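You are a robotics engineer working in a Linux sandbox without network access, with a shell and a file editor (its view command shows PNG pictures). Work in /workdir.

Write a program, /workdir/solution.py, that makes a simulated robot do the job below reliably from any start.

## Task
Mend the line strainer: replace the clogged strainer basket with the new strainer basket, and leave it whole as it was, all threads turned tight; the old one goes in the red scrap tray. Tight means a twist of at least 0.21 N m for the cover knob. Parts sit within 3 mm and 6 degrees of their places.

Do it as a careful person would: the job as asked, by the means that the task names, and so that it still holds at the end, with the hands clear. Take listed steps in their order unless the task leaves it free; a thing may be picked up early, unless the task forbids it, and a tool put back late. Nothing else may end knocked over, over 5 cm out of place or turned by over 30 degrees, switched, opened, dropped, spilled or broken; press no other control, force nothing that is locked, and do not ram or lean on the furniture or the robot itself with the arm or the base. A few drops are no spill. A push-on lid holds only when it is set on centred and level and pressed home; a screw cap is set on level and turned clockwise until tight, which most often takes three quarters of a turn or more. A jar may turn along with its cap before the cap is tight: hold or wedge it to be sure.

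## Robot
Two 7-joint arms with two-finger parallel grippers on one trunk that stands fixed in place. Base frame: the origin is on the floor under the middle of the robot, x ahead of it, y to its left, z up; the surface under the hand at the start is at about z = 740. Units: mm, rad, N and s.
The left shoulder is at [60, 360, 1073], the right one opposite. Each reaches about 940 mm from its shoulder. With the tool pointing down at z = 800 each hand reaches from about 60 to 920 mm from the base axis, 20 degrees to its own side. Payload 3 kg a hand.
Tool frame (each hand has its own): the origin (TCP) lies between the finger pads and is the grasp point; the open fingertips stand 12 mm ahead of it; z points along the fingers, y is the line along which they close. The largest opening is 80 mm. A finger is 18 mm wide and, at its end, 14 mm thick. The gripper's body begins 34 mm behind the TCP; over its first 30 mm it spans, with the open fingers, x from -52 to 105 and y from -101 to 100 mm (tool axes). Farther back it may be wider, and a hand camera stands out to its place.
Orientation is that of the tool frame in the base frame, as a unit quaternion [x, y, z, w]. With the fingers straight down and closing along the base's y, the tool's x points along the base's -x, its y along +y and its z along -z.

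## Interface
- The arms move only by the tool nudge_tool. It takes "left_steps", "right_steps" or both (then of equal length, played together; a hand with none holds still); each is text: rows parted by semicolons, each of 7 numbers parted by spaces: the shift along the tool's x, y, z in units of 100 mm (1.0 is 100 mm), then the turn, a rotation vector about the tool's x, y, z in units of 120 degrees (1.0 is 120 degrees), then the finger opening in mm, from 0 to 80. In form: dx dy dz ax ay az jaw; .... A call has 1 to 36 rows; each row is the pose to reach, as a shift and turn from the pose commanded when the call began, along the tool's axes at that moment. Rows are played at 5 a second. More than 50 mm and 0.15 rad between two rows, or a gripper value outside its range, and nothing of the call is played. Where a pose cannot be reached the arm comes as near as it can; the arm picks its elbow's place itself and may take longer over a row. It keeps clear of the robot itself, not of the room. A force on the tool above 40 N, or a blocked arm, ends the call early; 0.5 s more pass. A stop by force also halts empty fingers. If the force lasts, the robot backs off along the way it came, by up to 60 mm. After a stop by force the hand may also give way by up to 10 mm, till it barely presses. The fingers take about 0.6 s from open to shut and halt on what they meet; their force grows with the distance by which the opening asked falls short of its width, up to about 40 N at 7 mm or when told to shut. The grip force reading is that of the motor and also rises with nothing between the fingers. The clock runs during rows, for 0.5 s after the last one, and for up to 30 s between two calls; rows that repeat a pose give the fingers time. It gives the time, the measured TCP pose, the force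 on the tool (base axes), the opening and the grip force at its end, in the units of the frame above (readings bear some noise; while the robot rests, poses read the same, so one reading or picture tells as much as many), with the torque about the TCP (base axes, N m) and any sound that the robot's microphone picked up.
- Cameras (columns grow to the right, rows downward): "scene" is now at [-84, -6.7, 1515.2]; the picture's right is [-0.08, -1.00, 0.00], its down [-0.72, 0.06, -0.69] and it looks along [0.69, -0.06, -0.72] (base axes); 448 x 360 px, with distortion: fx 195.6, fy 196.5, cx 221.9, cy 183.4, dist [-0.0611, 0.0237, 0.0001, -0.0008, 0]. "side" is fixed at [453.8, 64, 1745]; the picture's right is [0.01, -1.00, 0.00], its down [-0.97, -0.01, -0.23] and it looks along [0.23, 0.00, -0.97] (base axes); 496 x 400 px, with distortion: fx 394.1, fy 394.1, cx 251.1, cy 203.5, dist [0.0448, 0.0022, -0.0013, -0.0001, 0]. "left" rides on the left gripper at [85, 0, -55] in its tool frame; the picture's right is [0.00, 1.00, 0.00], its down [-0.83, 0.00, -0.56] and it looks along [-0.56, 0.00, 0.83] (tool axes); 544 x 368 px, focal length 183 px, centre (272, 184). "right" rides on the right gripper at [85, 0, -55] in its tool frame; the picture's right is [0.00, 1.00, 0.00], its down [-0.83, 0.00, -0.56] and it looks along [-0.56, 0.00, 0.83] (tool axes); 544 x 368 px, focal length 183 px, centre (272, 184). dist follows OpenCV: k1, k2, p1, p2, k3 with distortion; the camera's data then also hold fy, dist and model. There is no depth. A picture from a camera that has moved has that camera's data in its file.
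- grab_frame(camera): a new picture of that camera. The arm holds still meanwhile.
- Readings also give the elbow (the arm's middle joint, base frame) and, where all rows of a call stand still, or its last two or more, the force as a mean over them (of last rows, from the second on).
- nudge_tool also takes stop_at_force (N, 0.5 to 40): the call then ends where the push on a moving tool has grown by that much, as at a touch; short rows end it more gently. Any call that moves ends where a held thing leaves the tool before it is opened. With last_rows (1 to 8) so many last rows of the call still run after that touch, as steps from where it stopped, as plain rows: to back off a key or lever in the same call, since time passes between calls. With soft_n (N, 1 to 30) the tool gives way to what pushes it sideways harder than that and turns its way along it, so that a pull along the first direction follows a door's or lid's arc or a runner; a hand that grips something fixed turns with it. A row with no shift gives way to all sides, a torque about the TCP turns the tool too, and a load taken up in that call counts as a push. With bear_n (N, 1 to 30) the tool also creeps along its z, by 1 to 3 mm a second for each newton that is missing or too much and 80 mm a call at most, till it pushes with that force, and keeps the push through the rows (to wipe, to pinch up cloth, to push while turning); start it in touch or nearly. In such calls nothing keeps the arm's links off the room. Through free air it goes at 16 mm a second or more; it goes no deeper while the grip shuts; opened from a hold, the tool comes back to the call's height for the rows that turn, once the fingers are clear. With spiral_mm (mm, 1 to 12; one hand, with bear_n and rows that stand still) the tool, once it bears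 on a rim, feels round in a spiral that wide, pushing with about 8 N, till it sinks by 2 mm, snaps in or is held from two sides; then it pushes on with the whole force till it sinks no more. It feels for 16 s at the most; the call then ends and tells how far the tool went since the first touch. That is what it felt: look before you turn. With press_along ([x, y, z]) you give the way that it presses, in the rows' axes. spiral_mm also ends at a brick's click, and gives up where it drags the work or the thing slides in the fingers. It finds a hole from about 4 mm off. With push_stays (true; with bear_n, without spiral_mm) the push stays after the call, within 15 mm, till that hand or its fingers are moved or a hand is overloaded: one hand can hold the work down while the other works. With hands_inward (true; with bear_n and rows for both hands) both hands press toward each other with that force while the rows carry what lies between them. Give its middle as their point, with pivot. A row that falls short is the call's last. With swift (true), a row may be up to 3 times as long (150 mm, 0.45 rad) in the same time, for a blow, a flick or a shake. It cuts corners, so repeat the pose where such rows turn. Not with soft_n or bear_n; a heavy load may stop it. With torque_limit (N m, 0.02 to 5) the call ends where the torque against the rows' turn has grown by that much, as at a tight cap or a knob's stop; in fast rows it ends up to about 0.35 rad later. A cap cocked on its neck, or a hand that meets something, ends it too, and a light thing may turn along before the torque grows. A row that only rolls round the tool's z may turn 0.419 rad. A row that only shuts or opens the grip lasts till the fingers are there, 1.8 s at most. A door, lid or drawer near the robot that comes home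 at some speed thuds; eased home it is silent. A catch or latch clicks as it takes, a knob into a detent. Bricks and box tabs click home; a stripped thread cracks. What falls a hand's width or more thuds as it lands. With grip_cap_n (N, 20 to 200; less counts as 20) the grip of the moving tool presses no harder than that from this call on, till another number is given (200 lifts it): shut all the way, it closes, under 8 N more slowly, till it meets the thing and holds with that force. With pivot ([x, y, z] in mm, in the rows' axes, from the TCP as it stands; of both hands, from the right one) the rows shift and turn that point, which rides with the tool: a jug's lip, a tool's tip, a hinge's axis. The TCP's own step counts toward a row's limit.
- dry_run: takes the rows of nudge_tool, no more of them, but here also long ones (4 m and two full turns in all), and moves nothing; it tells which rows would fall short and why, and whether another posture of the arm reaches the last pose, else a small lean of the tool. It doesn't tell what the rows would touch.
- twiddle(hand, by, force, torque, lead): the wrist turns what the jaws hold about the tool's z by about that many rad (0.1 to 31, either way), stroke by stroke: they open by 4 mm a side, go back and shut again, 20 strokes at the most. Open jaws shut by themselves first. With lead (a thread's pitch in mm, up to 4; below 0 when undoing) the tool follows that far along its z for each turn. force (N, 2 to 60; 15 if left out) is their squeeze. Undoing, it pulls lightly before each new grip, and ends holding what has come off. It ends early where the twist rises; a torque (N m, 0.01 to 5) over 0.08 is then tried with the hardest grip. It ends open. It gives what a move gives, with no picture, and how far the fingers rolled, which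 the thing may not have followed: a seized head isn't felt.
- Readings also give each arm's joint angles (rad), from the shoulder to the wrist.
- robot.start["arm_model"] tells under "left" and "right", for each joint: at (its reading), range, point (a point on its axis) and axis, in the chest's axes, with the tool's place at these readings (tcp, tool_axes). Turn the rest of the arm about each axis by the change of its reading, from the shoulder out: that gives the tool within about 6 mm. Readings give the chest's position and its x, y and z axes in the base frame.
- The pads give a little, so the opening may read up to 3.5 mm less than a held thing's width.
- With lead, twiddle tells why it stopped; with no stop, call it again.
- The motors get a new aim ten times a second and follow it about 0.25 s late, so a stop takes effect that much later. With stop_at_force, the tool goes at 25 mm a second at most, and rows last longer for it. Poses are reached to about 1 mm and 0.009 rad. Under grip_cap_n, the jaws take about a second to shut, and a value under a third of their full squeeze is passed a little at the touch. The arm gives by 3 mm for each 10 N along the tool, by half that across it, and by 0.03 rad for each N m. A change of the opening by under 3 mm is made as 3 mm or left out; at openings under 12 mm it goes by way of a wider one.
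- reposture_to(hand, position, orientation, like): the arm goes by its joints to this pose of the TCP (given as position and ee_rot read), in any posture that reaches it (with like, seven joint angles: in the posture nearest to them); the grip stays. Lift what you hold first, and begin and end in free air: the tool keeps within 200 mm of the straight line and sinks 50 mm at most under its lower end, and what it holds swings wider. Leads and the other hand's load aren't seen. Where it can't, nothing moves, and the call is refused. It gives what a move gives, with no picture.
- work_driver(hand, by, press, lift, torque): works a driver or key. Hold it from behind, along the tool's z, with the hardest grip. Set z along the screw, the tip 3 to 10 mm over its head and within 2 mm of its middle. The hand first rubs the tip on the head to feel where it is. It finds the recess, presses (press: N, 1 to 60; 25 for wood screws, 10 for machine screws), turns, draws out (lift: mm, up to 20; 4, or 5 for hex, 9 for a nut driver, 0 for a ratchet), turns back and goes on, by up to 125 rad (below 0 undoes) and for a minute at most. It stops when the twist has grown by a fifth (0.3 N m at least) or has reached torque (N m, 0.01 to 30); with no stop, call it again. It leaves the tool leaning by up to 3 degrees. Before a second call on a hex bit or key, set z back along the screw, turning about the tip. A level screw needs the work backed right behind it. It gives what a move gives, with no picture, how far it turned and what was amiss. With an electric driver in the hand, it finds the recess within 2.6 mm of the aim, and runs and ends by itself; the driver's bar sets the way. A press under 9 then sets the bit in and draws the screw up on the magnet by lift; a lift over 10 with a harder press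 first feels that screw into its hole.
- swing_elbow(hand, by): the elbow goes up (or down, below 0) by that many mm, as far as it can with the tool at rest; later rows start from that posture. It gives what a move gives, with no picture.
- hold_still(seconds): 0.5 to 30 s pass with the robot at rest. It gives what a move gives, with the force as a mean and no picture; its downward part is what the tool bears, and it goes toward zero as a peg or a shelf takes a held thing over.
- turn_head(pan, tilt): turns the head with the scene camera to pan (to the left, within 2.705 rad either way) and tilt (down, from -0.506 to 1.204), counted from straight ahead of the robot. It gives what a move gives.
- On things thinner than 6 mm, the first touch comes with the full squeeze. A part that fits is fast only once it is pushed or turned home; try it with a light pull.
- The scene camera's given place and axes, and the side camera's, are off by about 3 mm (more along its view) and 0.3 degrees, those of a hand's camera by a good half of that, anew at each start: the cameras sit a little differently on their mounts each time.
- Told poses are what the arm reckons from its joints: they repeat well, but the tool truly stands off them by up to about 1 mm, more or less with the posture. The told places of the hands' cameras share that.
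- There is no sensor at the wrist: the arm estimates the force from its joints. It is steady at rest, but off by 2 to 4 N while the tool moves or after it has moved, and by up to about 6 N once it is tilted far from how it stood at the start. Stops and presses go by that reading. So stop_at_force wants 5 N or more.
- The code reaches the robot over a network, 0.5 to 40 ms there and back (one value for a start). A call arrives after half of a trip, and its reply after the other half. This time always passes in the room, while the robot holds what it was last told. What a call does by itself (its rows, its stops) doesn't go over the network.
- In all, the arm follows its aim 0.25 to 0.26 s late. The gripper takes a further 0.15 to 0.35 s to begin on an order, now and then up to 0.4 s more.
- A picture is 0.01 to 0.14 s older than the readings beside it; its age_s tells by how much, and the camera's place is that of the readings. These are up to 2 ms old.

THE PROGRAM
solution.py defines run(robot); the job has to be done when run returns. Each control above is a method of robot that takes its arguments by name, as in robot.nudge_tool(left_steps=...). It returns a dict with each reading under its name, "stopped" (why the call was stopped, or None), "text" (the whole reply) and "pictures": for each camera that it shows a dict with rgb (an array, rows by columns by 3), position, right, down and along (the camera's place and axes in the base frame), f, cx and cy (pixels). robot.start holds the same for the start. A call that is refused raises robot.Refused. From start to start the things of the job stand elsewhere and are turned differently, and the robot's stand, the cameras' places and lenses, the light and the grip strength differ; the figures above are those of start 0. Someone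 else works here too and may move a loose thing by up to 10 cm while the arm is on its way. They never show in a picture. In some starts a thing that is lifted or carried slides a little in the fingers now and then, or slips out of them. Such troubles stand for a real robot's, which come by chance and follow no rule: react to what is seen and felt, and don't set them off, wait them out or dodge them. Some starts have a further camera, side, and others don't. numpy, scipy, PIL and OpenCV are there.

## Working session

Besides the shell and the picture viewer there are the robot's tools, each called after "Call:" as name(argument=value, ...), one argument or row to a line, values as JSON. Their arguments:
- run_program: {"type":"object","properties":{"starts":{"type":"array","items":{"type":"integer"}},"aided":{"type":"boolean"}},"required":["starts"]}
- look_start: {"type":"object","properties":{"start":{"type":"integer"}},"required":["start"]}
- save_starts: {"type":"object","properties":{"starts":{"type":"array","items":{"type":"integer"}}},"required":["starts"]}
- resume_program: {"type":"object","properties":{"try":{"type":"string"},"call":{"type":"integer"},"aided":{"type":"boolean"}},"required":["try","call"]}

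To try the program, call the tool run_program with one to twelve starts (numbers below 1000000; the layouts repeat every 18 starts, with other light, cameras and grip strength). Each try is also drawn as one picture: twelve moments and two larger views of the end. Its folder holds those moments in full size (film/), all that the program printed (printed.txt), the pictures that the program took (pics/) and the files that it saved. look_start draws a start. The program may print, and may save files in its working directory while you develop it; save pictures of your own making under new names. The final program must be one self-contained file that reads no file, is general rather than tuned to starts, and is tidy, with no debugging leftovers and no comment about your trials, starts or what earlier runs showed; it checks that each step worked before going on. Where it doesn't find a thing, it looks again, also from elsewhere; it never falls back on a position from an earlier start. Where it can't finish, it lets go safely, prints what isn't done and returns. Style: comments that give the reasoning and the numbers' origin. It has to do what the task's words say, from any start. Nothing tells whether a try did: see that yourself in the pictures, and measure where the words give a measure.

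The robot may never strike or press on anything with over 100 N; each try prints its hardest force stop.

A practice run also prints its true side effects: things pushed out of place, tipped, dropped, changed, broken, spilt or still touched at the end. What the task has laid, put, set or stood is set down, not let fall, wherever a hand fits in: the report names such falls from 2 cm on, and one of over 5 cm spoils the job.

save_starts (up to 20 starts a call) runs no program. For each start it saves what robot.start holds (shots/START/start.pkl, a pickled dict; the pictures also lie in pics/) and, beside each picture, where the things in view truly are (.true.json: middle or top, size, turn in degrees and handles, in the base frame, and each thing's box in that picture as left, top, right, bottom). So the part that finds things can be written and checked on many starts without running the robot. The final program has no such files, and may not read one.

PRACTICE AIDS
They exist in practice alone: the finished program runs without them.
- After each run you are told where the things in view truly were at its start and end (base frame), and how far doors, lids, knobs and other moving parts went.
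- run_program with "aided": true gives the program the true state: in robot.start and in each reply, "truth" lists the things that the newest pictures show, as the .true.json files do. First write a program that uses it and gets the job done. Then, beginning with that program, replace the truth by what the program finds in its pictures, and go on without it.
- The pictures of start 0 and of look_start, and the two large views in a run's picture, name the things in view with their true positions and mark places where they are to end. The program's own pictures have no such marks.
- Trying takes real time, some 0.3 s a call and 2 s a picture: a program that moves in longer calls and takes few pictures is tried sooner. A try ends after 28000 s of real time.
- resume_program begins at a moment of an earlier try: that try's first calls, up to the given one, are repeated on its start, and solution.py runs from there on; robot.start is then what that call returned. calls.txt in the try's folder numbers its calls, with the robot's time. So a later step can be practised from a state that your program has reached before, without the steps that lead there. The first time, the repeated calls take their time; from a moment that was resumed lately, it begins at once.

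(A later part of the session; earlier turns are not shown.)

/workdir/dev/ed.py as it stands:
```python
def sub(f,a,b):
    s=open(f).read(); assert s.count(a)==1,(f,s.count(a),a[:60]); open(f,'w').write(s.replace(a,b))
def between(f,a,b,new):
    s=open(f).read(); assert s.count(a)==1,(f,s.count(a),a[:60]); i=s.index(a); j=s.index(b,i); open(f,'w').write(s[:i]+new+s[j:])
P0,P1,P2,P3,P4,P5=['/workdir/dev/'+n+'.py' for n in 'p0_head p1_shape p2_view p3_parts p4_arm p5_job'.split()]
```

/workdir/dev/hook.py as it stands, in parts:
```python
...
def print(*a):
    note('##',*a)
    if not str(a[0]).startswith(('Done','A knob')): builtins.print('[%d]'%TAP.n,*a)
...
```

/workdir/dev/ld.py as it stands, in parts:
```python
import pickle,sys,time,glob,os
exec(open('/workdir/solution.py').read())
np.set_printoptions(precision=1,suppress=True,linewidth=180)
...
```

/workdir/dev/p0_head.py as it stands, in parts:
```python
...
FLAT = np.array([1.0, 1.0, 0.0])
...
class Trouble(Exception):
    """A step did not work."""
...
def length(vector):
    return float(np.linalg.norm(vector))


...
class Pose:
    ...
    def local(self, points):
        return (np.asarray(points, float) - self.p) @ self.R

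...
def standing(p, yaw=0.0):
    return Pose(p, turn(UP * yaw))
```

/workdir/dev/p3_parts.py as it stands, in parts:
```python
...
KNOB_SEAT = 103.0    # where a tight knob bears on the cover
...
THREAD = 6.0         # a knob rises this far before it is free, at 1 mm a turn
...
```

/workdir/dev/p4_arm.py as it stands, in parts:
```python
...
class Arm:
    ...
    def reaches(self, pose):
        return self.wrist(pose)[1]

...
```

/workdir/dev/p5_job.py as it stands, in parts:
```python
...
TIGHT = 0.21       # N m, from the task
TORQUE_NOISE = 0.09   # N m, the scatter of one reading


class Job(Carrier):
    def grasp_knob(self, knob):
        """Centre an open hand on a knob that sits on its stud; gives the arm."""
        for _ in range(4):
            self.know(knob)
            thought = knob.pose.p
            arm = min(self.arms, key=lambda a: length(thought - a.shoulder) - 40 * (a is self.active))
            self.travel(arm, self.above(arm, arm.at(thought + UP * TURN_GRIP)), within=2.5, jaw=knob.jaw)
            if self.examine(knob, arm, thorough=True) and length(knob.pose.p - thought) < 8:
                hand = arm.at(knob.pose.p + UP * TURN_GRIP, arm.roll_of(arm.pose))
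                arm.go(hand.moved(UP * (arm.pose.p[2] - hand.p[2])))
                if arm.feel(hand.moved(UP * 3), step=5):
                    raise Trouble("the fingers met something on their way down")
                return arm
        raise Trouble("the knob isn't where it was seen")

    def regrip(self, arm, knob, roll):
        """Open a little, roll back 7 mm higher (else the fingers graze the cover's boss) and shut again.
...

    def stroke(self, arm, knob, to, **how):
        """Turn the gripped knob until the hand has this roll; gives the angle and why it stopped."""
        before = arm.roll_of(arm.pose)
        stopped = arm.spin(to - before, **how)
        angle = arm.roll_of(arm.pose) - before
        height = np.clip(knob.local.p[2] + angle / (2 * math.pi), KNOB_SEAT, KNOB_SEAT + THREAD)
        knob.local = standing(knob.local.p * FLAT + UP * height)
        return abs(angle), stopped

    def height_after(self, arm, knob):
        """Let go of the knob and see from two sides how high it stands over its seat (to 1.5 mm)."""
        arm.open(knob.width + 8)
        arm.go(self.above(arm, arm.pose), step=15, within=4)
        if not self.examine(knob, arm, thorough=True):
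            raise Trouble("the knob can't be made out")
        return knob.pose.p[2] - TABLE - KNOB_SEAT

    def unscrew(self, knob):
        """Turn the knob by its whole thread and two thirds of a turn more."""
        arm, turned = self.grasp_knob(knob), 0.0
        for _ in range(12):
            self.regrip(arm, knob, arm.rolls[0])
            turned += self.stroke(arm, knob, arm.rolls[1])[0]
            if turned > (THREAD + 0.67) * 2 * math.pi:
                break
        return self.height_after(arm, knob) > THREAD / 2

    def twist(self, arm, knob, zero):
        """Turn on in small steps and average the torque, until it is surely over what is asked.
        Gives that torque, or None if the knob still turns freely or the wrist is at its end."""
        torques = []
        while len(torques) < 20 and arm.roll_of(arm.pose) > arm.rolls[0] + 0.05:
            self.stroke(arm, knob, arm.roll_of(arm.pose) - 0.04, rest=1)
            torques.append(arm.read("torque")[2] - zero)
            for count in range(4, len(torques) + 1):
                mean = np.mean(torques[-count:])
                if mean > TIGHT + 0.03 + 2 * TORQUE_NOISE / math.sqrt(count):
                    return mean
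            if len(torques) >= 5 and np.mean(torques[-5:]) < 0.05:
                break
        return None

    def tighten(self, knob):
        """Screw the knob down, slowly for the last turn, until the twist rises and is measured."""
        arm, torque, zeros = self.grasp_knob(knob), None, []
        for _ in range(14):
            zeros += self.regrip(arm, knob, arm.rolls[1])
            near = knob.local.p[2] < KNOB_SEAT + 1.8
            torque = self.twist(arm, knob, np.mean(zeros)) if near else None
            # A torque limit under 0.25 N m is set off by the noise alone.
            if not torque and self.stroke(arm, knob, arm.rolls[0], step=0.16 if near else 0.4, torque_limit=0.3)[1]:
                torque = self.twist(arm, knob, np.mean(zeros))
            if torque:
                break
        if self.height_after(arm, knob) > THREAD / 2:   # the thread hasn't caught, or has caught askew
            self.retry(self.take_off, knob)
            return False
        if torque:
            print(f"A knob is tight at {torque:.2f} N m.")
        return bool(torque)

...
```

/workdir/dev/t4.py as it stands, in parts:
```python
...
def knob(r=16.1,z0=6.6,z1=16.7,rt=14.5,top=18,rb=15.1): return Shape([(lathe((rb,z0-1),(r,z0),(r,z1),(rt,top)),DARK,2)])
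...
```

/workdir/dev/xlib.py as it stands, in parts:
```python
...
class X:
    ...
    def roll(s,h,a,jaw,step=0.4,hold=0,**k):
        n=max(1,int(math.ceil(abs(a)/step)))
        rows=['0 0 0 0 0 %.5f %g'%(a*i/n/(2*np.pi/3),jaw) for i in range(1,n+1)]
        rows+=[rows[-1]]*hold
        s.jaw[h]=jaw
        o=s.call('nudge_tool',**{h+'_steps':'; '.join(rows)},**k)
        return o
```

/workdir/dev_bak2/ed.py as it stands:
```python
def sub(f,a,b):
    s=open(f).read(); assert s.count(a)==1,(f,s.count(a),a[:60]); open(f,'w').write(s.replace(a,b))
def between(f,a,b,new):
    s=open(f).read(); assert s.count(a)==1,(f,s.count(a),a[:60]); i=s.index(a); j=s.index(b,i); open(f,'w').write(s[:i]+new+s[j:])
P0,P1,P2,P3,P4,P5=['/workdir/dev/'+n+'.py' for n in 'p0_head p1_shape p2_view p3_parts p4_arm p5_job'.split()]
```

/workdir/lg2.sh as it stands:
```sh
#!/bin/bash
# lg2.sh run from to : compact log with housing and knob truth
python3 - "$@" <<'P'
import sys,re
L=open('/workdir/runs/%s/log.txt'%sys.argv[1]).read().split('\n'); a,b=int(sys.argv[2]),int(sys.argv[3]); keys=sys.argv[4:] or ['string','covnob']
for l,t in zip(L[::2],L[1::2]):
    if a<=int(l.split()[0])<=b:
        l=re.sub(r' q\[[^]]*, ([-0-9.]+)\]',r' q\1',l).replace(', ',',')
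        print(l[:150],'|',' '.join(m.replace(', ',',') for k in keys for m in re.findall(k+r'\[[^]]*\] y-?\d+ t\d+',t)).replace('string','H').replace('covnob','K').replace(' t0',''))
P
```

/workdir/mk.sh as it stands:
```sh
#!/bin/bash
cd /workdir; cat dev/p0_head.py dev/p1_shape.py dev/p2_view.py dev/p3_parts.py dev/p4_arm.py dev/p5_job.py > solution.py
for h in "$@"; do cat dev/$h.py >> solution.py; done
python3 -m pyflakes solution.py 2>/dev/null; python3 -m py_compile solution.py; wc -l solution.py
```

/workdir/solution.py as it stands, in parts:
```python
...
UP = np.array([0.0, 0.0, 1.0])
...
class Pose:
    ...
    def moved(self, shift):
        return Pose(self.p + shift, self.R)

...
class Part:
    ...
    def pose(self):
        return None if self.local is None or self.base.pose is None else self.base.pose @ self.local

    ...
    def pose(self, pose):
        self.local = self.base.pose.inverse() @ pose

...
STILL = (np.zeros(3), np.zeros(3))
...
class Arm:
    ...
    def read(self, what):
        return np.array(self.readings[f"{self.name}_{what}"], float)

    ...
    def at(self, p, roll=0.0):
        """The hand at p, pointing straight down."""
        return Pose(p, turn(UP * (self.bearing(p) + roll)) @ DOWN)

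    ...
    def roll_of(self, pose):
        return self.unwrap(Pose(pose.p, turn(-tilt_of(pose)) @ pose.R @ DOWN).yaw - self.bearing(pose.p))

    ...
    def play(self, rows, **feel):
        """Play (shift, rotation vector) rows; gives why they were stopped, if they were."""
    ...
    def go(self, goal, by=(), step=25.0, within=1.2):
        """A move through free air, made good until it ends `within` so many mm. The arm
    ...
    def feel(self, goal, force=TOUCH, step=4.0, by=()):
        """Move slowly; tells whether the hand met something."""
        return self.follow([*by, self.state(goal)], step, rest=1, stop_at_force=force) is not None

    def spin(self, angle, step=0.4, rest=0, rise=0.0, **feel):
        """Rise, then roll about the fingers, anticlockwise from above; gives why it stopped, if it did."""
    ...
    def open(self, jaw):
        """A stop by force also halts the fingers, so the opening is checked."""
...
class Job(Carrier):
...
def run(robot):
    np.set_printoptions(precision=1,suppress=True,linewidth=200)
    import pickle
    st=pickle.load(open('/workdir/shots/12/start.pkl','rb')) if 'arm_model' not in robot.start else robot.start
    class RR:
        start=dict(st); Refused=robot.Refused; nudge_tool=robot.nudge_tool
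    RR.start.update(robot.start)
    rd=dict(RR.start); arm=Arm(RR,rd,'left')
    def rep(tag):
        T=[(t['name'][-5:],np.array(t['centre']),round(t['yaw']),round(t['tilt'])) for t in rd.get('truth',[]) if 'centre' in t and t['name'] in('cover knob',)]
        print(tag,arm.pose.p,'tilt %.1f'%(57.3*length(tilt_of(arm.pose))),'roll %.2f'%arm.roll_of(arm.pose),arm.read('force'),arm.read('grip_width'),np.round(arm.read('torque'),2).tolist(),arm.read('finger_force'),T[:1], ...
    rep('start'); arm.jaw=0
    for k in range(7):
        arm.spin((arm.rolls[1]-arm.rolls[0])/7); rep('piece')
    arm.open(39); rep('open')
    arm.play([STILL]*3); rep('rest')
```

```bash
cd /workdir && ./lg2.sh 022_start102 36 53 covnob | grep r14 | cut -c1-170; echo;  ./lg2.sh 022_start102 147 193 covnob | grep r14 | cut -c1-170; echo; ./lg2.sh 022_start103 30 125 covnob | grep r14 | cut -c1-170
```

```text
37 t107.7 l r14  p[770.0,158.2,861.8] F[-3.7,2.9,2.6] T[-0.24,-0.09,-0.06] w31.3 q1.8  | K[770,158,857] y-26 K[770,42,852] y-90
43 t119.3 l r14  p[770.3,157.7,862.2] F[-0.3,1.9,1.8] T[-0.17,-0.01,-0.13] w30.6 q1.8  | K[770,158,858] y-75 K[770,42,852] y-90
48 t130.1 l r14  p[770.1,157.6,862.9] F[0.0,2.4,0.3] T[-0.27,0.07,-0.03] w30.9 q1.79  | K[770,158,858] y-123 t1 K[770,42,852] y-90

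152 t419.1 l r14  p[762.8,159.7,862.4] F[-0.2,1.2,-0.3] T[0.09,0.11,0.05] w30.6 q1.79  | K[763,159,858] y141 K[819,58,852] y-61
157 t429.9 l r14  p[763.1,159.7,863.3] F[-1.4,2.0,-0.7] T[-0.27,-0.04,0.03] w31.3 q1.79  | K[763,160,858] y92 K[819,58,852] y-61
162 t440.4 l r14  p[763.3,159.5,863.7] F[-0.3,1.6,-0.1] T[-0.28,0.13,-0.01] w30.9 q1.79  | K[763,160,859] y42 t1 K[819,58,852] y-61
168 t452.2 l r14  p[763.1,159.4,863.0] F[-0.4,1.8,1.1] T[-0.13,0.04,0.07] w30.6 q1.79  | K[763,160,858] y-7 K[819,58,852] y-61
173 t462.7 l r14  p[763.3,159.8,862.9] F[-0.1,1.5,0.7] T[-0.2,0.03,-0.06] w31.3 q1.79  | K[763,160,858] y-56 K[819,58,852] y-61
178 t473.1 l r14  p[762.7,159.4,862.8] F[0.4,1.3,0.3] T[-0.01,0.0,0.06] w30.9 q1.8  | K[763,159,858] y-105 K[819,58,852] y-61
183 t483.6 l r14  p[763.0,159.7,863.0] F[-0.6,2.8,-0.3] T[-0.14,-0.01,-0.01] w30.9 q1.79  | K[763,159,858] y-154 K[819,58,852] y-61
188 t494.0 l r14  p[762.9,160.4,863.6] F[-0.8,2.3,0.4] T[-0.27,0.03,-0.16] w31.3 q1.78  | K[763,160,858] y157 K[819,58,852] y-61

33 t98.9 l r14  p[770.2,57.9,861.6] F[-1.7,0.7,3.4] T[-0.19,-0.18,0.17] w31.2 q1.83  | K[770,58,856] y24 K[770,-58,852] y-90
38 t109.5 l r14  p[770.2,58.0,862.5] F[0.8,4.3,1.6] T[-0.12,0.06,-0.2] w30.9 q1.84  | K[770,58,857] y-25 K[770,-58,852] y-90
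43 t120.0 l r14  p[770.1,57.6,863.1] F[-0.7,1.4,2.5] T[-0.27,-0.2,-0.06] w30.6 q1.83  | K[770,58,858] y-75 K[770,-58,852] y-90
48 t130.6 l r14  p[770.3,58.1,862.8] F[0.6,1.0,-0.7] T[-0.2,-0.01,-0.12] w31.2 q1.85  | K[770,58,858] y-125 K[770,-58,852] y-90
63 t159.2 l r14 stop=6.0 p[730.6,140.0,759.3] F[1.4,0.8,-0.4] T[-0.32,0.06,0.05] w31.2 q0.09  | K[730,140,753] y-109 t1 K[770,-58,852] y-90
79 t194.0 r r14  p[769.8,-57.5,856.8] F[-0.2,1.1,1.3] T[-0.12,0.11,-0.01] w31.2 q-3.24  | K[729,140,749] y-109 K[770,-58,853] y-139
84 t204.3 r r14  p[769.6,-57.7,857.9] F[0.0,1.5,1.5] T[-0.25,0.08,-0.04] w30.9 q-3.26  | K[729,140,749] y-109 K[770,-58,854] y171
89 t214.9 r r14  p[769.8,-57.7,859.6] F[-2.0,-0.9,2.0] T[0.02,-0.08,0.04] w30.6 q-3.26  | K[729,140,749] y-109 K[770,-58,855] y121
94 t225.3 r r14  p[769.5,-57.9,860.4] F[-1.3,-1.7,2.2] T[-0.01,0.01,0.05] w31.2 q-3.25  | K[729,140,749] y-109 K[770,-58,855] y72
100 t236.6 r r14  p[770.0,-57.4,860.8] F[-2.4,-0.5,0.7] T[-0.23,0.08,-0.02] w30.8 q-3.25  | K[729,140,749] y-109 K[770,-58,856] y23
106 t248.0 r r14  p[769.9,-57.6,861.4] F[-3.3,-1.2,1.8] T[0.03,-0.15,0.06] w30.8 q-3.24  | K[729,140,749] y-109 K[770,-58,857] y-27
111 t258.4 r r14  p[770.1,-57.4,862.5] F[-1.3,0.8,1.5] T[-0.16,-0.13,0.0] w31.3 q-3.26  | K[729,140,749] y-109 K[770,-58,858] y-75
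116 t268.4 r r14  p[769.7,-57.7,862.7] F[-2.2,-0.2,-0.6] T[-0.1,-0.03,0.04] w30.6 q-3.25  | K[729,140,749] y-109 K[770,-58,858] y-124
```

```bash
cd /workdir && python3 - <<'E'
s=open('solution.py').read()
i=s.index("    rep('start')")
s=s[:i]+'''    rep('start'); arm.jaw=0; p=arm.pose.p
    for k in range(4):
        t=rd['t']; arm.spin(arm.rolls[1]-arm.roll_of(arm.pose),stop_at_force=7,torque_limit=0.6); rep('stroke %.1fs'%(rd['t']-t))
        arm.open(39); rep('open'); arm.spin(arm.rolls[0]-arm.roll_of(arm.pose),rest=1,rise=7); arm.go(arm.at(p,arm.rolls[0])); arm.jaw=0; arm.play([STILL]); rep('grip')
'''
open('solution.py','w').write(s)
E
grep -h -o "stopped in.*" runs/022_start103/log.txt | sed 's/[0-9.]\+/N/g' | sort | uniq -c
```

```text
      4 stopped in row N (left hand): the force on the tool changed by as much as was asked; the commanded pose now lies on the row's line, as far along as the tool got
      3 stopped in row N (left hand): the torque grew by the amount asked; the commanded pose is now the measured one
      4 stopped in row N (right hand): the force on the tool changed by as much as was asked; the commanded pose now lies on the row's line, as far along as the tool got
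      1 stopped in row N (right hand): the torque grew by the amount asked; the commanded pose is now the measured one
```

Call:
resume_program(
  try="022_start102",
  call=108,
  aided=true,
)

```text
start 102: the program ran to its end; ended at 338 s after 21 calls; force stops 0; side effects: strainer knob0 is still touched; picture: runs/025_start102/film.png
truly, at the start (base frame, mm): new strainer basket middle [649.0, 59.0, 789.0], turned -154.0 degrees; strainer cover middle [770.0, 100.0, 853.0], turned -90.0 degrees; cover knob middle [770.0, 158.0, 852.0], turned -90.0 degrees; cover knob middle [770.0, 42.0, 852.0], turned -90.0 degrees; red scrap tray top [854.0, -129.0, 744.0], turned -101.0 degrees; strainer housing middle [770.0, 100.0, 799.0], turned -90.0 degrees; red scrap tray middle [854.0, -129.0, 755.0], turned -101.0 degrees
truly, at the end (base frame, mm): new strainer basket middle [649.0, 59.0, 789.0], turned -154.0 degrees; strainer cover middle [800.0, 105.0, 853.0], turned -84.0 degrees; cover knob middle [793.0, 162.0, 858.0], turned 158.0 degrees; cover knob middle [806.0, 47.0, 852.0], turned -83.0 degrees; red scrap tray top [854.0, -129.0, 744.0], turned -101.0 degrees; strainer housing middle [800.0, 105.0, 799.0], turned -84.0 degrees; leaflet middle [1004.0, 226.0, 873.0], turned -85.0 degrees; red scrap tray middle [854.0, -129.0, 755.0], turned -101.0 degrees
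6 862.4] tilt 0.3 roll -3.49 [-0.2  2.6  0.3] 30.9 [-0.28, 0.29, 0.12] 35.0 [(' knob', array([794., 162., 858.]), -120, 0)] None
stroke 1.0s [793.7 161.2 862.5] tilt 0.3 roll -3.31 [0.3 0.4 0.5] 30.9 [-0.24, 0.05, -0.04] 35.0 [(' knob', array([793., 162., 858.]), -137, 0)] stopped in row 2 (left hand): the force on the tool changed by as much as was asked; the commanded pose now lies on the row's line, as far along as the tool got
open [793.7 161.2 862.6] tilt 0.3 roll -3.31 [-0.7  1.4  0.5] 39.1 [-0.24, 0.05, -0.02] 0.0 [(' knob', array([793., 162., 858.]), -137, 0)] None
grip [793.6 160.9 862.4] tilt 0.1 roll -3.50 [-2.4  0.2  0.6] 30.6 [-0.17, 0.02, 0.06] 34.9 [(' knob', array([793., 162., 858.]), -138, 0)] None
stroke 2.6s [792.5 161.8 862.4] tilt 0.3 roll -0.24 [-2.8  0.8 -0.6] 30.6 [-0.14, 0.09, 0.08] 34.6 [(' knob', array([793., 162., 858.]), 49, 0)] stopped in row 10 (left hand): the force on the tool changed by as much as was asked; the commanded pose now lies on the row's line, as far along as the tool got
open [792.6 161.9 862.5] tilt 0.3 roll -0.24 [-1.1  1.1 -0.6] 38.4 [-0.16, 0.04, 0.09] 0.1 [(' knob', array([793., 162., 858.]), 49, 0)] None
grip [793.9 160.8 862.1] tilt 0.3 roll -3.49 [-1.4  1.3 -0.1] 30.9 [-0.28, 0.17, 0.02] 35.3 [(' knob', array([793., 162., 858.]), 49, 0)] None
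stroke 1.1s [793.7 161.  862.1] tilt 0.2 roll -3.24 [-0.6 -1.4 -1.2] 31.3 [-0.04, 0.06, 0.1] 35.3 [(' knob', array([793., 162., 858.]), 41, 0)] stopped in row 2 (left hand): the force on the tool changed by as much as was asked; the commanded pose now lies on the row's line, as far along as the tool got
open [793.9 161.5 862.1] tilt 0.2 roll -3.24 [-0.4  0.7 -1.2] 39.1 [-0.12, 0.05, 0.15] 0.1 [(' knob', array([793., 162., 858.]), 41, 0)] None
grip [793.4 161.1 862.7] tilt 0.4 roll -3.49 [-1.8  0.2  0.2] 30.6 [-0.29, 0.01, -0.01] 34.6 [(' knob', array([793., 162., 858.]), 41, 0)] None
stroke 1.9s [793.2 163.3 862.7] tilt 0.3 roll -1.46 [-4.  4.  0.] 30.6 [-0.21, 0.02, 0.08] 35.5 [(' knob', array([793., 162., 858.]), 158, 0)] stopped in row 7 (left hand): the force on the tool changed by as much as was asked; the commanded pose now lies on the row's line, as far along as the tool got
open [792.9 162.3 862.5] tilt 0.3 roll -1.46 [-0.4  2.4  0.1] 38.4 [-0.29, 0.13, -0.01] 0.2 [(' knob', array([793., 162., 858.]), 158, 0)] None
grip [794.  160.8 862.2] tilt 0.3 roll -3.49 [-1.2 -0.1 -0.3] 30.6 [-0.25, 0.03, 0.04] 35.2 [(' knob', array([793., 162., 858.]), 158, 0)] None
```

```bash
cd /workdir && grep -E "^(9|10|11|12|13) " runs/022_start103/log.txt | cut -c1-120; python3 - <<'E'
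s=open('solution.py').read()
i=s.index("    rep('start')")
s=s[:i]+'''    arm.jaw=0; p=arm.pose.p; tot=0
    for k in range(16):
        t=rd['t']; r=arm.roll_of(arm.pose); st=arm.spin(arm.rolls[1]-r,stop_at_force=7); tot+=arm.roll_of(arm.pose)-r
        T=[(t['centre'][2],round(t['yaw'])) for t in rd.get('truth',[]) if 'centre' in t and t['name'] in('cover knob',)]
        print('%.1fs %.2f turns'%(rd['t']-t,tot/6.283),arm.read('force'),T[0],(st or '')[:18])
        arm.open(39); arm.spin(arm.rolls[0]-arm.roll_of(arm.pose),rest=1,rise=7); arm.go(arm.at(p+UP*min(6,tot/6.283),arm.rolls[0])); arm.jaw=0; arm.play([STILL])
'''
open('solution.py','w').write(s)
E
```

```text
9 t49.3 l r3  p[770.3, 57.5, 867.1] F[0.4, 2.6, -0.5] T[-0.24, -0.01, 0.09] w40.0 q[0.64, 1.07, -0.6, 1.16, -3.27] 
10 t50.4 l r3  p[770.3, 57.8, 857.1] F[-2.1, 1.1, -0.6] T[-0.2, -0.48, 0.01] w40.0 q[0.63, 1.07, -0.61, 1.15, -3.25] 
11 t51.5 l r1  p[770.4, 57.9, 857.2] F[-1.9, 1.7, 0.5] T[-0.16, -0.59, -0.01] w30.6 q[0.63, 1.07, -0.61, 1.15, -3.25] 
12 t54.8 l r14  p[770.3, 58.0, 857.8] F[-2.5, -1.6, 1.6] T[0.12, -0.32, 0.11] w30.6 q[-0.2, 1.1, 0.18, 1.06, 1.85] 
13 t56.2 l r1  p[770.3, 57.8, 857.0] F[0.8, 1.0, 0.2] T[-0.12, 0.0, 0.11] w38.5 q[-0.19, 1.1, 0.18, 1.06, 1.84] 
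```

Call:
resume_program(
  try="022_start103",
  call=11,
  aided=true,
)

```text
start 103: the program ran to its end; ended at 212 s after 81 calls; force stops 0; side effects: strainer knob0 is still touched; picture: runs/026_start103/film.png
truly, at the start (base frame, mm): new strainer basket middle [823.0, 193.0, 789.0], turned -37.0 degrees; strainer cover middle [770.0, 0.0, 853.0], turned -90.0 degrees; cover knob middle [770.0, 58.0, 852.0], turned -90.0 degrees; cover knob middle [770.0, -58.0, 852.0], turned -90.0 degrees; red scrap tray top [763.0, -234.0, 744.0], turned -125.0 degrees; strainer housing middle [770.0, 0.0, 799.0], turned -90.0 degrees; red scrap tray middle [763.0, -234.0, 755.0], turned -125.0 degrees
truly, at the end (base frame, mm): new strainer basket middle [823.0, 193.0, 789.0], turned -37.0 degrees; strainer cover middle [770.0, 0.0, 853.0], turned -90.0 degrees; cover knob middle [770.0, 58.0, 858.0], turned -29.0 degrees; cover knob middle [770.0, -58.0, 852.0], turned -90.0 degrees; red scrap tray top [763.0, -234.0, 744.0], turned -125.0 degrees; strainer housing middle [770.0, 0.0, 799.0], turned -90.0 degrees; leaflet middle [1013.0, 62.0, 873.0], turned -83.0 degrees; red scrap tray middle [763.0, -234.0, 755.0], turned -125.0 degrees
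3.3s 0.86 turns [-2.5 -1.6  1.6] (853.0, -139) 
3.3s 1.73 turns [-3.2  0.8  0.7] (854.0, 171) 
3.3s 2.59 turns [-3.7  2.5  2.9] (855.0, 122) 
2.2s 3.00 turns [0.8 1.4 0.6] (855.0, -89) stopped in row 9 (
2.8s 3.59 turns [-0.7  1.6  0. ] (856.0, 123) stopped in row 11 
2.0s 3.91 turns [1.  1.3 1.8] (856.0, -121) stopped in row 7 (
3.3s 4.78 turns [ 0.   1.4 -0.1] (857.0, -169) 
3.3s 5.64 turns [-3.4  0.   0.1] (858.0, 141) 
3.5s 6.50 turns [-1.5  2.2  3. ] (858.0, 92) 
3.3s 7.37 turns [-1.7  2.4  0.5] (859.0, 42) 
3.5s 8.23 turns [-2.2  0.6  0.1] (859.0, -7) 
3.3s 9.09 turns [ 0.5 -0.8  0.6] (858.0, -56) 
3.3s 9.96 turns [1.4 1.4 1.1] (858.0, -105) 
3.3s 10.82 turns [-0.4  2.3  1.3] (858.0, -155) 
3.4s 11.69 turns [-0.9  1.5 -0.2] (858.0, 156) 
2.4s 12.17 turns [-1.4  3.5  0. ] (858.0, -28) stopped in row 10
```

```bash
cd /workdir && python3 - <<'E'
s=open('solution.py').read()
i=s.index("    arm.jaw=0; p=arm.pose.p; tot=0")
s=s[:i]+'''    arm.jaw=0; p=arm.pose.p; tot=0
    for k in range(18):
        t=rd['t']; r=arm.roll_of(arm.pose); st=arm.spin(min(arm.rolls[1]-r,max(0.8,5.6*6.283-tot)),stop_at_force=10); tot+=arm.roll_of(arm.pose)-r
        T=lambda:[(t['centre'][2],round(t['yaw'])) for t in rd.get('truth',[]) if 'centre' in t and t['name'] in('cover knob',)][0]
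        print('%.1fs %.2f turns'%(rd['t']-t,tot/6.283),arm.read('force'),T(),(st or '')[:18])
        if tot>5.55*6.283:
            q=arm.pose; met=arm.feel(q.moved(UP*15),step=5); print('   lift',met,arm.pose.p-q.p,arm.read('force'),T())
            if not met: break
        arm.open(39); arm.spin(arm.rolls[0]-arm.roll_of(arm.pose),rest=1,rise=7); arm.go(arm.at(p+UP*min(6,tot/6.283),arm.rolls[0])); arm.jaw=0; arm.play([STILL])
'''
open('solution.py','w').write(s)
E
```

```text
(no output)
```

Call:
resume_program(
  try="022_start103",
  call=11,
  aided=true,
)

```text
start 103: the program ran to its end; ended at 149 s after 58 calls; force stops 0; side effects: strainer knob0 is still touched; picture: runs/027_start103/film.png
truly, at the start (base frame, mm): new strainer basket middle [823.0, 193.0, 789.0], turned -37.0 degrees; strainer cover middle [770.0, 0.0, 853.0], turned -90.0 degrees; cover knob middle [770.0, 58.0, 852.0], turned -90.0 degrees; cover knob middle [770.0, -58.0, 852.0], turned -90.0 degrees; red scrap tray top [763.0, -234.0, 744.0], turned -125.0 degrees; strainer housing middle [770.0, 0.0, 799.0], turned -90.0 degrees; red scrap tray middle [763.0, -234.0, 755.0], turned -125.0 degrees
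truly, at the end (base frame, mm): new strainer basket middle [823.0, 193.0, 789.0], turned -37.0 degrees; strainer cover middle [770.0, 0.0, 853.0], turned -90.0 degrees; cover knob middle [770.0, 58.0, 872.0], turned -52.0 degrees; cover knob middle [770.0, -58.0, 852.0], turned -90.0 degrees; red scrap tray top [763.0, -234.0, 744.0], turned -125.0 degrees; strainer housing middle [770.0, 0.0, 799.0], turned -90.0 degrees; leaflet middle [1013.0, 62.0, 873.0], turned -83.0 degrees; red scrap tray middle [763.0, -234.0, 755.0], turned -125.0 degrees
3.3s 0.86 turns [-2.4 -1.4  1.7] (853.0, -139) 
3.3s 1.73 turns [-5.7  3.4  5. ] (854.0, 171) 
3.3s 2.59 turns [-0.8  1.9  2.3] (855.0, 123) 
3.4s 3.45 turns [-1.   3.2  2.2] (855.0, 73) 
3.3s 4.32 turns [-1.4  2.5  3.5] (856.0, 24) 
3.3s 5.18 turns [-1.5  3.8  3.3] (857.0, -25) 
1.9s 5.60 turns [0.2 0.9 1.6] (858.0, 125) 
   lift True [-0.1  0.   0. ] [ 1.  -0.1  0.8] (858.0, 125)
1.1s 5.73 turns [-1.2  2.5  0.3] (858.0, 171) 
   lift True [-0.1  0.   0. ] [-0.8  1.9 -0.1] (858.0, 171)
1.2s 5.86 turns [0.5 3.8 0.9] (858.0, -143) 
   lift True [0. 0. 0.] [0.5 3.6 0.6] (858.0, -143)
1.1s 5.98 turns [-2.6  0.8  0.7] (858.0, -98) 
   lift True [0. 0. 0.] [ 0.7 -0.2  1.2] (858.0, -98)
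1.1s 6.11 turns [ 0.2  1.9 -2.1] (858.0, -52) 
   lift False [ 0.1 -0.2 14. ] [-0.1  0.7  0.1] (872.0, -52)
```

```bash
cd /workdir && cat > /tmp/e2.py <<'E'
exec(open('/workdir/dev/ed.py').read())
sub(P5,'''TORQUE_NOISE = 0.09   # N m, the scatter of one reading
''','''TORQUE_NOISE = 0.09   # N m, the scatter of one reading
SHOVE = 10.0       # N; a sound stroke meets up to 8 from the side, and at 10 the housing begins to slide
''')
sub(P5,'''            arm = min(self.arms, key=lambda a: length(thought - a.shoulder) - 40 * (a is self.active))
''','''            # Changing hands takes time, so the one at work goes on if it reaches well.
            arm = min(self.arms, key=lambda a: length(thought - a.shoulder)
                      - 40 * (a is self.active and a.reaches(a.at(thought + UP * 100))))
''')
between(P5,'''    def stroke(self, arm''','''    def height_after''','''    def stroke(self, arm, knob, to, **how):
        """Turn the gripped knob until the hand has this roll. Gives the angle, and whether a rising
        twist or a push from the side stopped it. A knob that pushes is walking out between the
        fingers and would take the housing along; the hand then has to be centred on it anew."""
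        before = arm.roll_of(arm.pose)
        stopped = arm.spin(to - before, stop_at_force=SHOVE, **how) or ""
        if arm.width < knob.width - 6:
            raise Trouble("the knob slipped out of the fingers")
        angle = arm.roll_of(arm.pose) - before
        height = np.clip(knob.local.p[2] + angle / (2 * math.pi), KNOB_SEAT, KNOB_SEAT + THREAD)
        knob.local = standing(knob.local.p * FLAT + UP * height)
        return Stroke(abs(angle), "torque" in stopped, bool(stopped) and "torque" not in stopped)

''')
between(P5,'''    def unscrew(self, knob):''','''    def twist(self''','''    def unscrew(self, knob):
        """Turn the knob by what is left of its thread and a third of a turn more. Its height tells
        that only roughly: all, half or none. The pull that follows shows whether it was enough."""
        arm = self.grasp_knob(knob)
        turns = THREAD / 2 * np.clip(round(2 * (KNOB_SEAT + THREAD - knob.local.p[2]) / THREAD), 0, 2)
        left = (turns + 1 / 3) * 2 * math.pi
        for _ in range(16):
            self.regrip(arm, knob, arm.rolls[0])
            stroke = self.stroke(arm, knob, min(arm.rolls[1], arm.rolls[0] + left))
            left -= stroke.angle
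            if left < 0.4:
                break
            if stroke.pushed:
                arm = self.grasp_knob(knob)
        return self.height_after(arm, knob) > THREAD / 2

''')
sub(P5,'''            self.stroke(arm, knob, arm.roll_of(arm.pose) - 0.04, rest=1)
''','''            if self.stroke(arm, knob, arm.roll_of(arm.pose) - 0.04, rest=1).pushed:
                raise Trouble("the knob pushes the fingers aside")
''')
between(P5,'''        for _ in range(14):
            zeros +=''','''        if self.height_after(arm, knob) > THREAD / 2:''','''        for _ in range(16):
            zeros += self.regrip(arm, knob, arm.rolls[1])
            near = knob.local.p[2] < KNOB_SEAT + 1.8
            torque = self.twist(arm, knob, np.mean(zeros)) if near else None
            if not torque:
                # A torque limit under 0.25 N m is set off by the noise alone.
                stroke = self.stroke(arm, knob, arm.rolls[0], step=0.16 if near else 0.4, torque_limit=0.3)
                if stroke.pushed:
                    arm, zeros = self.grasp_knob(knob), []
                elif stroke.resisted:
                    torque = self.twist(arm, knob, np.mean(zeros))
            if torque:
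                break
''')
sub(P5,'''

class Job(Carrier):''','''
Stroke = collections.namedtuple("Stroke", "angle resisted pushed")


class Job(Carrier):''')
E
python3 /tmp/e2.py && ./mk.sh hook
```

```text
1510 solution.py
```

Call:
run_program(
  starts=[102,120,115,122,123,124],
  aided=true,
)

```text
start 102: the program ran to its end; ended at 800 s after 403 calls; force stops 0; side effects: none; picture: runs/028_start102/film.png
truly, at the start (base frame, mm): new strainer basket middle [649.0, 59.0, 789.0], turned -154.0 degrees; strainer cover middle [770.0, 100.0, 853.0], turned -90.0 degrees; cover knob middle [770.0, 158.0, 852.0], turned -90.0 degrees; cover knob middle [770.0, 42.0, 852.0], turned -90.0 degrees; red scrap tray top [854.0, -129.0, 744.0], turned -101.0 degrees; strainer housing middle [770.0, 100.0, 799.0], turned -90.0 degrees; red scrap tray middle [854.0, -129.0, 755.0], turned -101.0 degrees
truly, at the end (base frame, mm): new strainer basket middle [769.0, 100.0, 811.0], turned -140.0 degrees; strainer cover middle [771.0, 100.0, 853.0], turned -90.0 degrees; cover knob middle [770.0, 158.0, 852.0], turned -44.0 degrees; cover knob middle [769.0, 42.0, 852.0], turned -9.0 degrees; clogged strainer basket middle [853.0, -129.0, 793.0], turned -102.0 degrees; red scrap tray top [854.0, -129.0, 744.0], turned -101.0 degrees

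start 120: the program ran to its end; ended at 857 s after 457 calls; force stops 0; side effects: none; picture: runs/028_start120/film.png
truly, at the start (base frame, mm): new strainer basket middle [649.0, 59.0, 789.0], turned -154.0 degrees; strainer cover middle [770.0, 100.0, 853.0], turned -90.0 degrees; cover knob middle [770.0, 158.0, 852.0], turned -90.0 degrees; cover knob middle [770.0, 42.0, 852.0], turned -90.0 degrees; red scrap tray top [854.0, -129.0, 744.0], turned -101.0 degrees; strainer housing middle [770.0, 100.0, 799.0], turned -90.0 degrees; red scrap tray middle [854.0, -129.0, 755.0], turned -101.0 degrees
truly, at the end (base frame, mm): new strainer basket middle [767.0, 101.0, 811.0], turned -140.0 degrees; strainer cover middle [769.0, 101.0, 853.0], turned -91.0 degrees; cover knob middle [770.0, 159.0, 852.0], turned -24.0 degrees; cover knob middle [767.0, 43.0, 852.0], turned -24.0 degrees; clogged strainer basket middle [853.0, -129.0, 793.0], turned -102.0 degrees; red scrap tray top [854.0, -129.0, 744.0], turned -101.0 degrees
[317] Trying again: the knob pushes the fingers aside

start 115: the program ran to its end; ended at 876 s after 441 calls; force stops 0; side effects: none; picture: runs/028_start115/film.png
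truly, at the start (base frame, mm): new strainer basket middle [908.0, 157.0, 789.0], turned -90.0 degrees; strainer cover middle [770.0, 50.0, 853.0], turned -90.0 degrees; cover knob middle [770.0, 108.0, 852.0], turned -90.0 degrees; cover knob middle [770.0, -8.0, 852.0], turned -90.0 degrees; red scrap tray top [836.0, -140.0, 744.0], turned -83.0 degrees; red scrap tray middle [836.0, -140.0, 755.0], turned -83.0 degrees; strainer housing middle [770.0, 50.0, 799.0], turned -90.0 degrees
truly, at the end (base frame, mm): new strainer basket middle [768.0, 49.0, 811.0], turned -106.0 degrees; strainer cover middle [769.0, 49.0, 853.0], turned -90.0 degrees; cover knob middle [769.0, 107.0, 852.0], turned 12.0 degrees; cover knob middle [769.0, -9.0, 852.0], turned -7.0 degrees; clogged strainer basket middle [833.0, -141.0, 793.0], turned -98.0 degrees; red scrap tray top [836.0, -140.0, 744.0], turned -83.0 degrees

start 122: the program ran to its end; ended at 734 s after 386 calls; force stops 0; side effects: none; picture: runs/028_start122/film.png
truly, at the start (base frame, mm): new strainer basket middle [680.0, 279.0, 789.0], turned 127.0 degrees; strainer cover middle [720.0, 150.0, 853.0], turned -90.0 degrees; cover knob middle [720.0, 208.0, 852.0], turned -90.0 degrees; cover knob middle [720.0, 92.0, 852.0], turned -90.0 degrees; red scrap tray top [689.0, -63.0, 744.0], turned -117.0 degrees; red scrap tray middle [689.0, -63.0, 755.0], turned -117.0 degrees; strainer housing middle [720.0, 150.0, 799.0], turned -90.0 degrees
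truly, at the end (base frame, mm): new strainer basket middle [719.0, 150.0, 811.0], turned 128.0 degrees; strainer cover middle [720.0, 149.0, 853.0], turned -90.0 degrees; cover knob middle [720.0, 207.0, 852.0], turned -8.0 degrees; cover knob middle [720.0, 91.0, 852.0], turned -8.0 degrees; clogged strainer basket middle [687.0, -63.0, 793.0], turned -117.0 degrees; red scrap tray top [689.0, -63.0, 744.0], turned -117.0 degrees

start 123: the program ran to its end; ended at 864 s after 410 calls; force stops 0; side effects: none; picture: runs/028_start123/film.png
truly, at the start (base frame, mm): new strainer basket middle [618.0, 11.0, 789.0], turned -114.0 degrees; strainer cover middle [720.0, 0.0, 853.0], turned -90.0 degrees; cover knob middle [720.0, 58.0, 852.0], turned -90.0 degrees; cover knob middle [720.0, -58.0, 852.0], turned -90.0 degrees; red scrap tray top [717.0, -205.0, 744.0], turned -72.0 degrees; strainer housing middle [720.0, 0.0, 799.0], turned -90.0 degrees; red scrap tray middle [717.0, -205.0, 755.0], turned -72.0 degrees
truly, at the end (base frame, mm): new strainer basket middle [718.0, -1.0, 811.0], turned -114.0 degrees; strainer cover middle [720.0, 0.0, 853.0], turned -91.0 degrees; cover knob middle [719.0, 58.0, 852.0], turned -1.0 degrees; cover knob middle [719.0, -58.0, 852.0], turned -13.0 degrees; clogged strainer basket middle [715.0, -207.0, 793.0], turned -103.0 degrees; red scrap tray top [717.0, -205.0, 744.0], turned -72.0 degrees; red scrap tray middle [717.0, -205.0, 755.0], turned -72.0 degrees

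start 124: the program ran to its end; ended at 877 s after 469 calls; force stops 0; side effects: none; picture: runs/028_start124/film.png
truly, at the start (base frame, mm): new strainer basket middle [537.0, 43.0, 789.0], turned 54.0 degrees; strainer cover middle [720.0, 50.0, 853.0], turned -90.0 degrees; cover knob middle [720.0, 108.0, 852.0], turned -90.0 degrees; cover knob middle [720.0, -8.0, 852.0], turned -90.0 degrees; red scrap tray top [794.0, -183.0, 744.0], turned -86.0 degrees; red scrap tray middle [794.0, -183.0, 755.0], turned -86.0 degrees; strainer housing middle [720.0, 50.0, 799.0], turned -90.0 degrees
truly, at the end (base frame, mm): new strainer basket middle [718.0, 50.0, 811.0], turned 40.0 degrees; strainer cover middle [719.0, 51.0, 853.0], turned -89.0 degrees; cover knob middle [719.0, 108.0, 852.0], turned 15.0 degrees; cover knob middle [720.0, -8.0, 852.0], turned -18.0 degrees; clogged strainer basket middle [793.0, -184.0, 793.0], turned -101.0 degrees; red scrap tray top [794.0, -183.0, 744.0], turned -86.0 degrees
[210] Trying again: the fingers met something on their way down
```

```bash
cd /workdir && for r in runs/028_*; do echo $r $(grep -c "stop=10.0.*force on" $r/log.txt) $(grep -h "A knob" $r/out.txt | grep -o "0\.[0-9]* N") ; done; ./lg2.sh 028_start120 305 318 covnob string | cut -c1-220;  grep -E "^\[(20[0-9]|21[0-9]|22[0-9]) " runs/028_start124/out.txt | cut -c1-170; ./lg2.sh 028_start124 205 212 strver newket cloket | cut -c1-220
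```

```text
runs/028_start102 0 0.31 N 0.34 N
runs/028_start115 3 0.33 N 0.34 N
runs/028_start120 2 0.55 N 0.38 N
runs/028_start122 0 0.35 N 0.36 N
runs/028_start123 1 0.39 N 0.35 N
runs/028_start124 1 0.33 N 0.34 N
305 t590.3 l r2 stop=10.0 p[769.1,41.5,856.0] F[1.9,-2.2,0.6] T[0.53,0.0,0.17] w30.4 q-2.82  | K[770,240,749] y-16 K[769,42,852] y-3 H[770,100,799] y-90
306 t591.3 l r2 stop=10.0 p[769.1,41.5,855.9] F[-1.4,0.1,0.5] T[0.69,0.04,0.14] w30.4 q-2.85  | K[770,240,749] y-16 K[769,42,852] y-5 H[770,100,799] y-90
307 t592.2 l r2 stop=10.0 p[769.1,41.5,855.9] F[-1.8,1.3,0.5] T[-0.38,0.07,0.15] w30.4 q-2.89  | K[770,240,749] y-16 K[769,42,852] y-6 H[770,100,799] y-90
308 t593.1 l r2 stop=10.0 p[769.1,41.5,855.8] F[0.0,1.7,1.0] T[0.26,-0.1,0.44] w30.4 q-2.93  | K[770,240,749] y-16 K[769,42,852] y-8 H[770,100,799] y-90
309 t594.8 l r2 stop=10.0 p[769.1,41.5,855.9] F[0.2,0.9,0.1] T[0.05,0.07,0.48] w30.4 q-2.97  | K[770,240,749] y-16 K[769,42,852] y-11 H[770,100,799] y-90
310 t595.8 l r2 stop=10.0 p[769.1,41.5,855.9] F[-1.8,0.6,0.9] T[-0.19,-0.04,0.13] w30.4 q-3.0  | K[770,240,749] y-16 K[769,42,852] y-12 H[770,100,799] y-90
311 t596.7 l r2 stop=10.0 p[769.1,41.5,856.0] F[-1.2,1.4,1.2] T[-0.18,0.26,0.38] w30.4 q-3.04  | K[770,240,749] y-16 K[769,42,852] y-14 H[770,100,799] y-90
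312 t597.6 l r2 stop=10.0 p[769.1,41.5,856.1] F[-0.2,0.6,1.3] T[0.26,0.08,0.58] w30.4 q-3.08  | K[770,240,749] y-16 K[769,42,852] y-16 H[770,100,799] y-90
313 t599.5 l r1  p[769.0,41.5,855.8] F[0.0,0.7,0.2] T[0.21,0.1,-0.06] w39.4 q-3.09  | K[770,240,749] y-16 K[769,42,852] y-16 H[770,100,799] y-90
314 t603.2 l r16  p[768.8,41.0,863.7] F[1.1,1.0,-0.7] T[-0.11,0.25,0.26] w39.4 q1.84  | K[770,240,749] y-16 K[769,42,852] y-16 H[770,100,799] y-90
315 t604.4 l r3  p[769.2,42.3,856.5] F[1.2,-0.1,0.8] T[0.1,0.21,0.21] w39.4 q1.83  | K[770,240,749] y-16 K[769,42,852] y-16 H[770,100,799] y-90
316 t605.5 l r1  p[769.1,42.2,856.5] F[5.5,-3.7,0.2] T[0.05,-0.13,0.04] w30.4 q1.84  | K[770,240,749] y-16 K[769,42,852] y-16 H[769,100,799] y-90
317 t607.0 l r2 stop=10.0 p[768.7,42.1,856.5] F[2.9,1.2,-0.1] T[-0.29,-0.46,0.18] w30.4 q1.82 stopped in row 2 (left hand): the force on the tool chan | K[770,240,749] y-16 K[769,41,852] y-18 H[769,99,799] y-91
318 t608.9 l r1  p[768.6,42.3,856.6] F[0.3,0.8,0.1] T[-0.04,0.06,-0.03] w38.2 q1.82  | K[770,240,749] y-16 K[768,41,852] y-18 H[769,99,799] y-91
[201 t423]   let go cover off [ 0.7  0.3 -1.1] F [ 1.4  0.1 -2.5]
[204 t426]   accept housing pic 26 True s0.79 f416 [719.   50.8 740. ] y89.9 t0.0 err [-1.   0.8 -0.2] truetilt 0
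[204 t426]   accept cover pic 26 True s0.78 f293 [719.   50.9 836. ] y90.6 t0.0 err [-1.   0.9 -0. ] truetilt 0
[204 t426] ## Done: put the cover back
[204 t426]  route knob right lean 0->0 roll -0.1->0.0 h 15.0 to [718.9  -7.1 849. ] y89.9 t0.0 2.1s
[208 t438]   accept knob pic 27 True s1.00 f76 [658.8 -89.9 740. ] y77.0 t0.0 err [-0.2  1.1 -0.3] truetilt 0
[210 t441] ## Trying again: the fingers met something on their way down
[212 t446]  route knob right lean 0->0 roll -0.1->0.0 h 15.0 to [718.9  -7.1 849. ] y89.9 t0.0 1.6s
[214 t450]   accept knob pic 28 True s1.00 f76 [659.1 -90.  740. ] y77.0 t0.0 err [ 0.1  1.  -0.3] truetilt 0
[222 t461]   grip knob pic 29 d [ 0.2  0.2 -0.5] rot [ 0.6 -0.8  0. ] err [-0.2  1.  -0.8] truetilt 1
[222 t461]   accept housing pic 29 True s0.75 f306 [719.1  50.4 740. ] y90.0 t0.0 err [-0.9  0.4 -0.2] truetilt 0
[227 t468]   let go knob off [ 0.2 -0.  -0.5] F [-0.1 -1.7 -0.1]
205 t432.1 l r19  p[449.1,429.7,1000.6] F[1.7,-2.4,-2.3] T[0.06,0.06,0.19] w47.8 q0.16  | strver[720,50,853] y-90 newket[719,49,811] y40 cloket[793,-184,793] y-101
206 t433.0 r r1  p[448.7,-429.3,1000.1] F[1.2,-2.5,-1.6] T[0.07,0.18,-0.07] w40.4 q0.06  | strver[720,50,853] y-90 newket[719,49,811] y40 cloket[793,-184,793] y-101
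207 t437.6 r r20  p[659.3,-89.6,790.6] F[3.5,-4.4,-1.5] T[0.49,0.37,-0.11] w40.4 q0.2  | strver[720,50,853] y-90 newket[719,49,811] y40 cloket[793,-184,793] y-101
209 t438.9 r r3  p[658.5,-89.7,790.7] F[2.3,-4.0,-1.6] T[0.44,0.26,-0.11] w40.4 q0.2  | strver[720,50,853] y-90 newket[719,49,811] y40 cloket[793,-184,793] y-101
210 t440.7 r r9 stop=6.0 p[658.8,-90.6,770.7] F[0.3,-0.8,-0.4] T[0.07,0.16,-0.05] w40.4 q0.21 stopped in row 6 (right hand): the force on the tool cha | strver[720,50,853] y-90 newket[719,49,811] y40 cloket[793,-184,793]
211 t443.8 r r13  p[658.9,-90.6,930.7] F[0.5,-1.8,-1.0] T[0.17,0.17,-0.11] w40.4 q0.18  | strver[720,50,853] y-90 newket[719,49,811] y40 cloket[793,-184,793] y-101
```

```bash
cd /workdir && cat > /tmp/e3.py <<'E'
exec(open('/workdir/dev/ed.py').read())
sub(P5,'''arm.spin(to - before, stop_at_force=SHOVE, **how) or ""''','''arm.spin(to - before, **how) or ""''')
sub(P5,'''arm.rolls[0] + left))''','''arm.rolls[0] + left), stop_at_force=SHOVE)''')
sub(P5,'''            if self.stroke(arm, knob, arm.roll_of(arm.pose) - 0.04, rest=1).pushed:
                raise Trouble("the knob pushes the fingers aside")
''','''            self.stroke(arm, knob, arm.roll_of(arm.pose) - 0.04, rest=1)
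''')
sub(P5,'''step=0.16 if near else 0.4, torque_limit=0.3)''','''step=0.16 if near else 0.4,
                                     torque_limit=0.3, stop_at_force=SHOVE)''')
E
python3 /tmp/e3.py && ./mk.sh hook
```

```text
1510 solution.py
```

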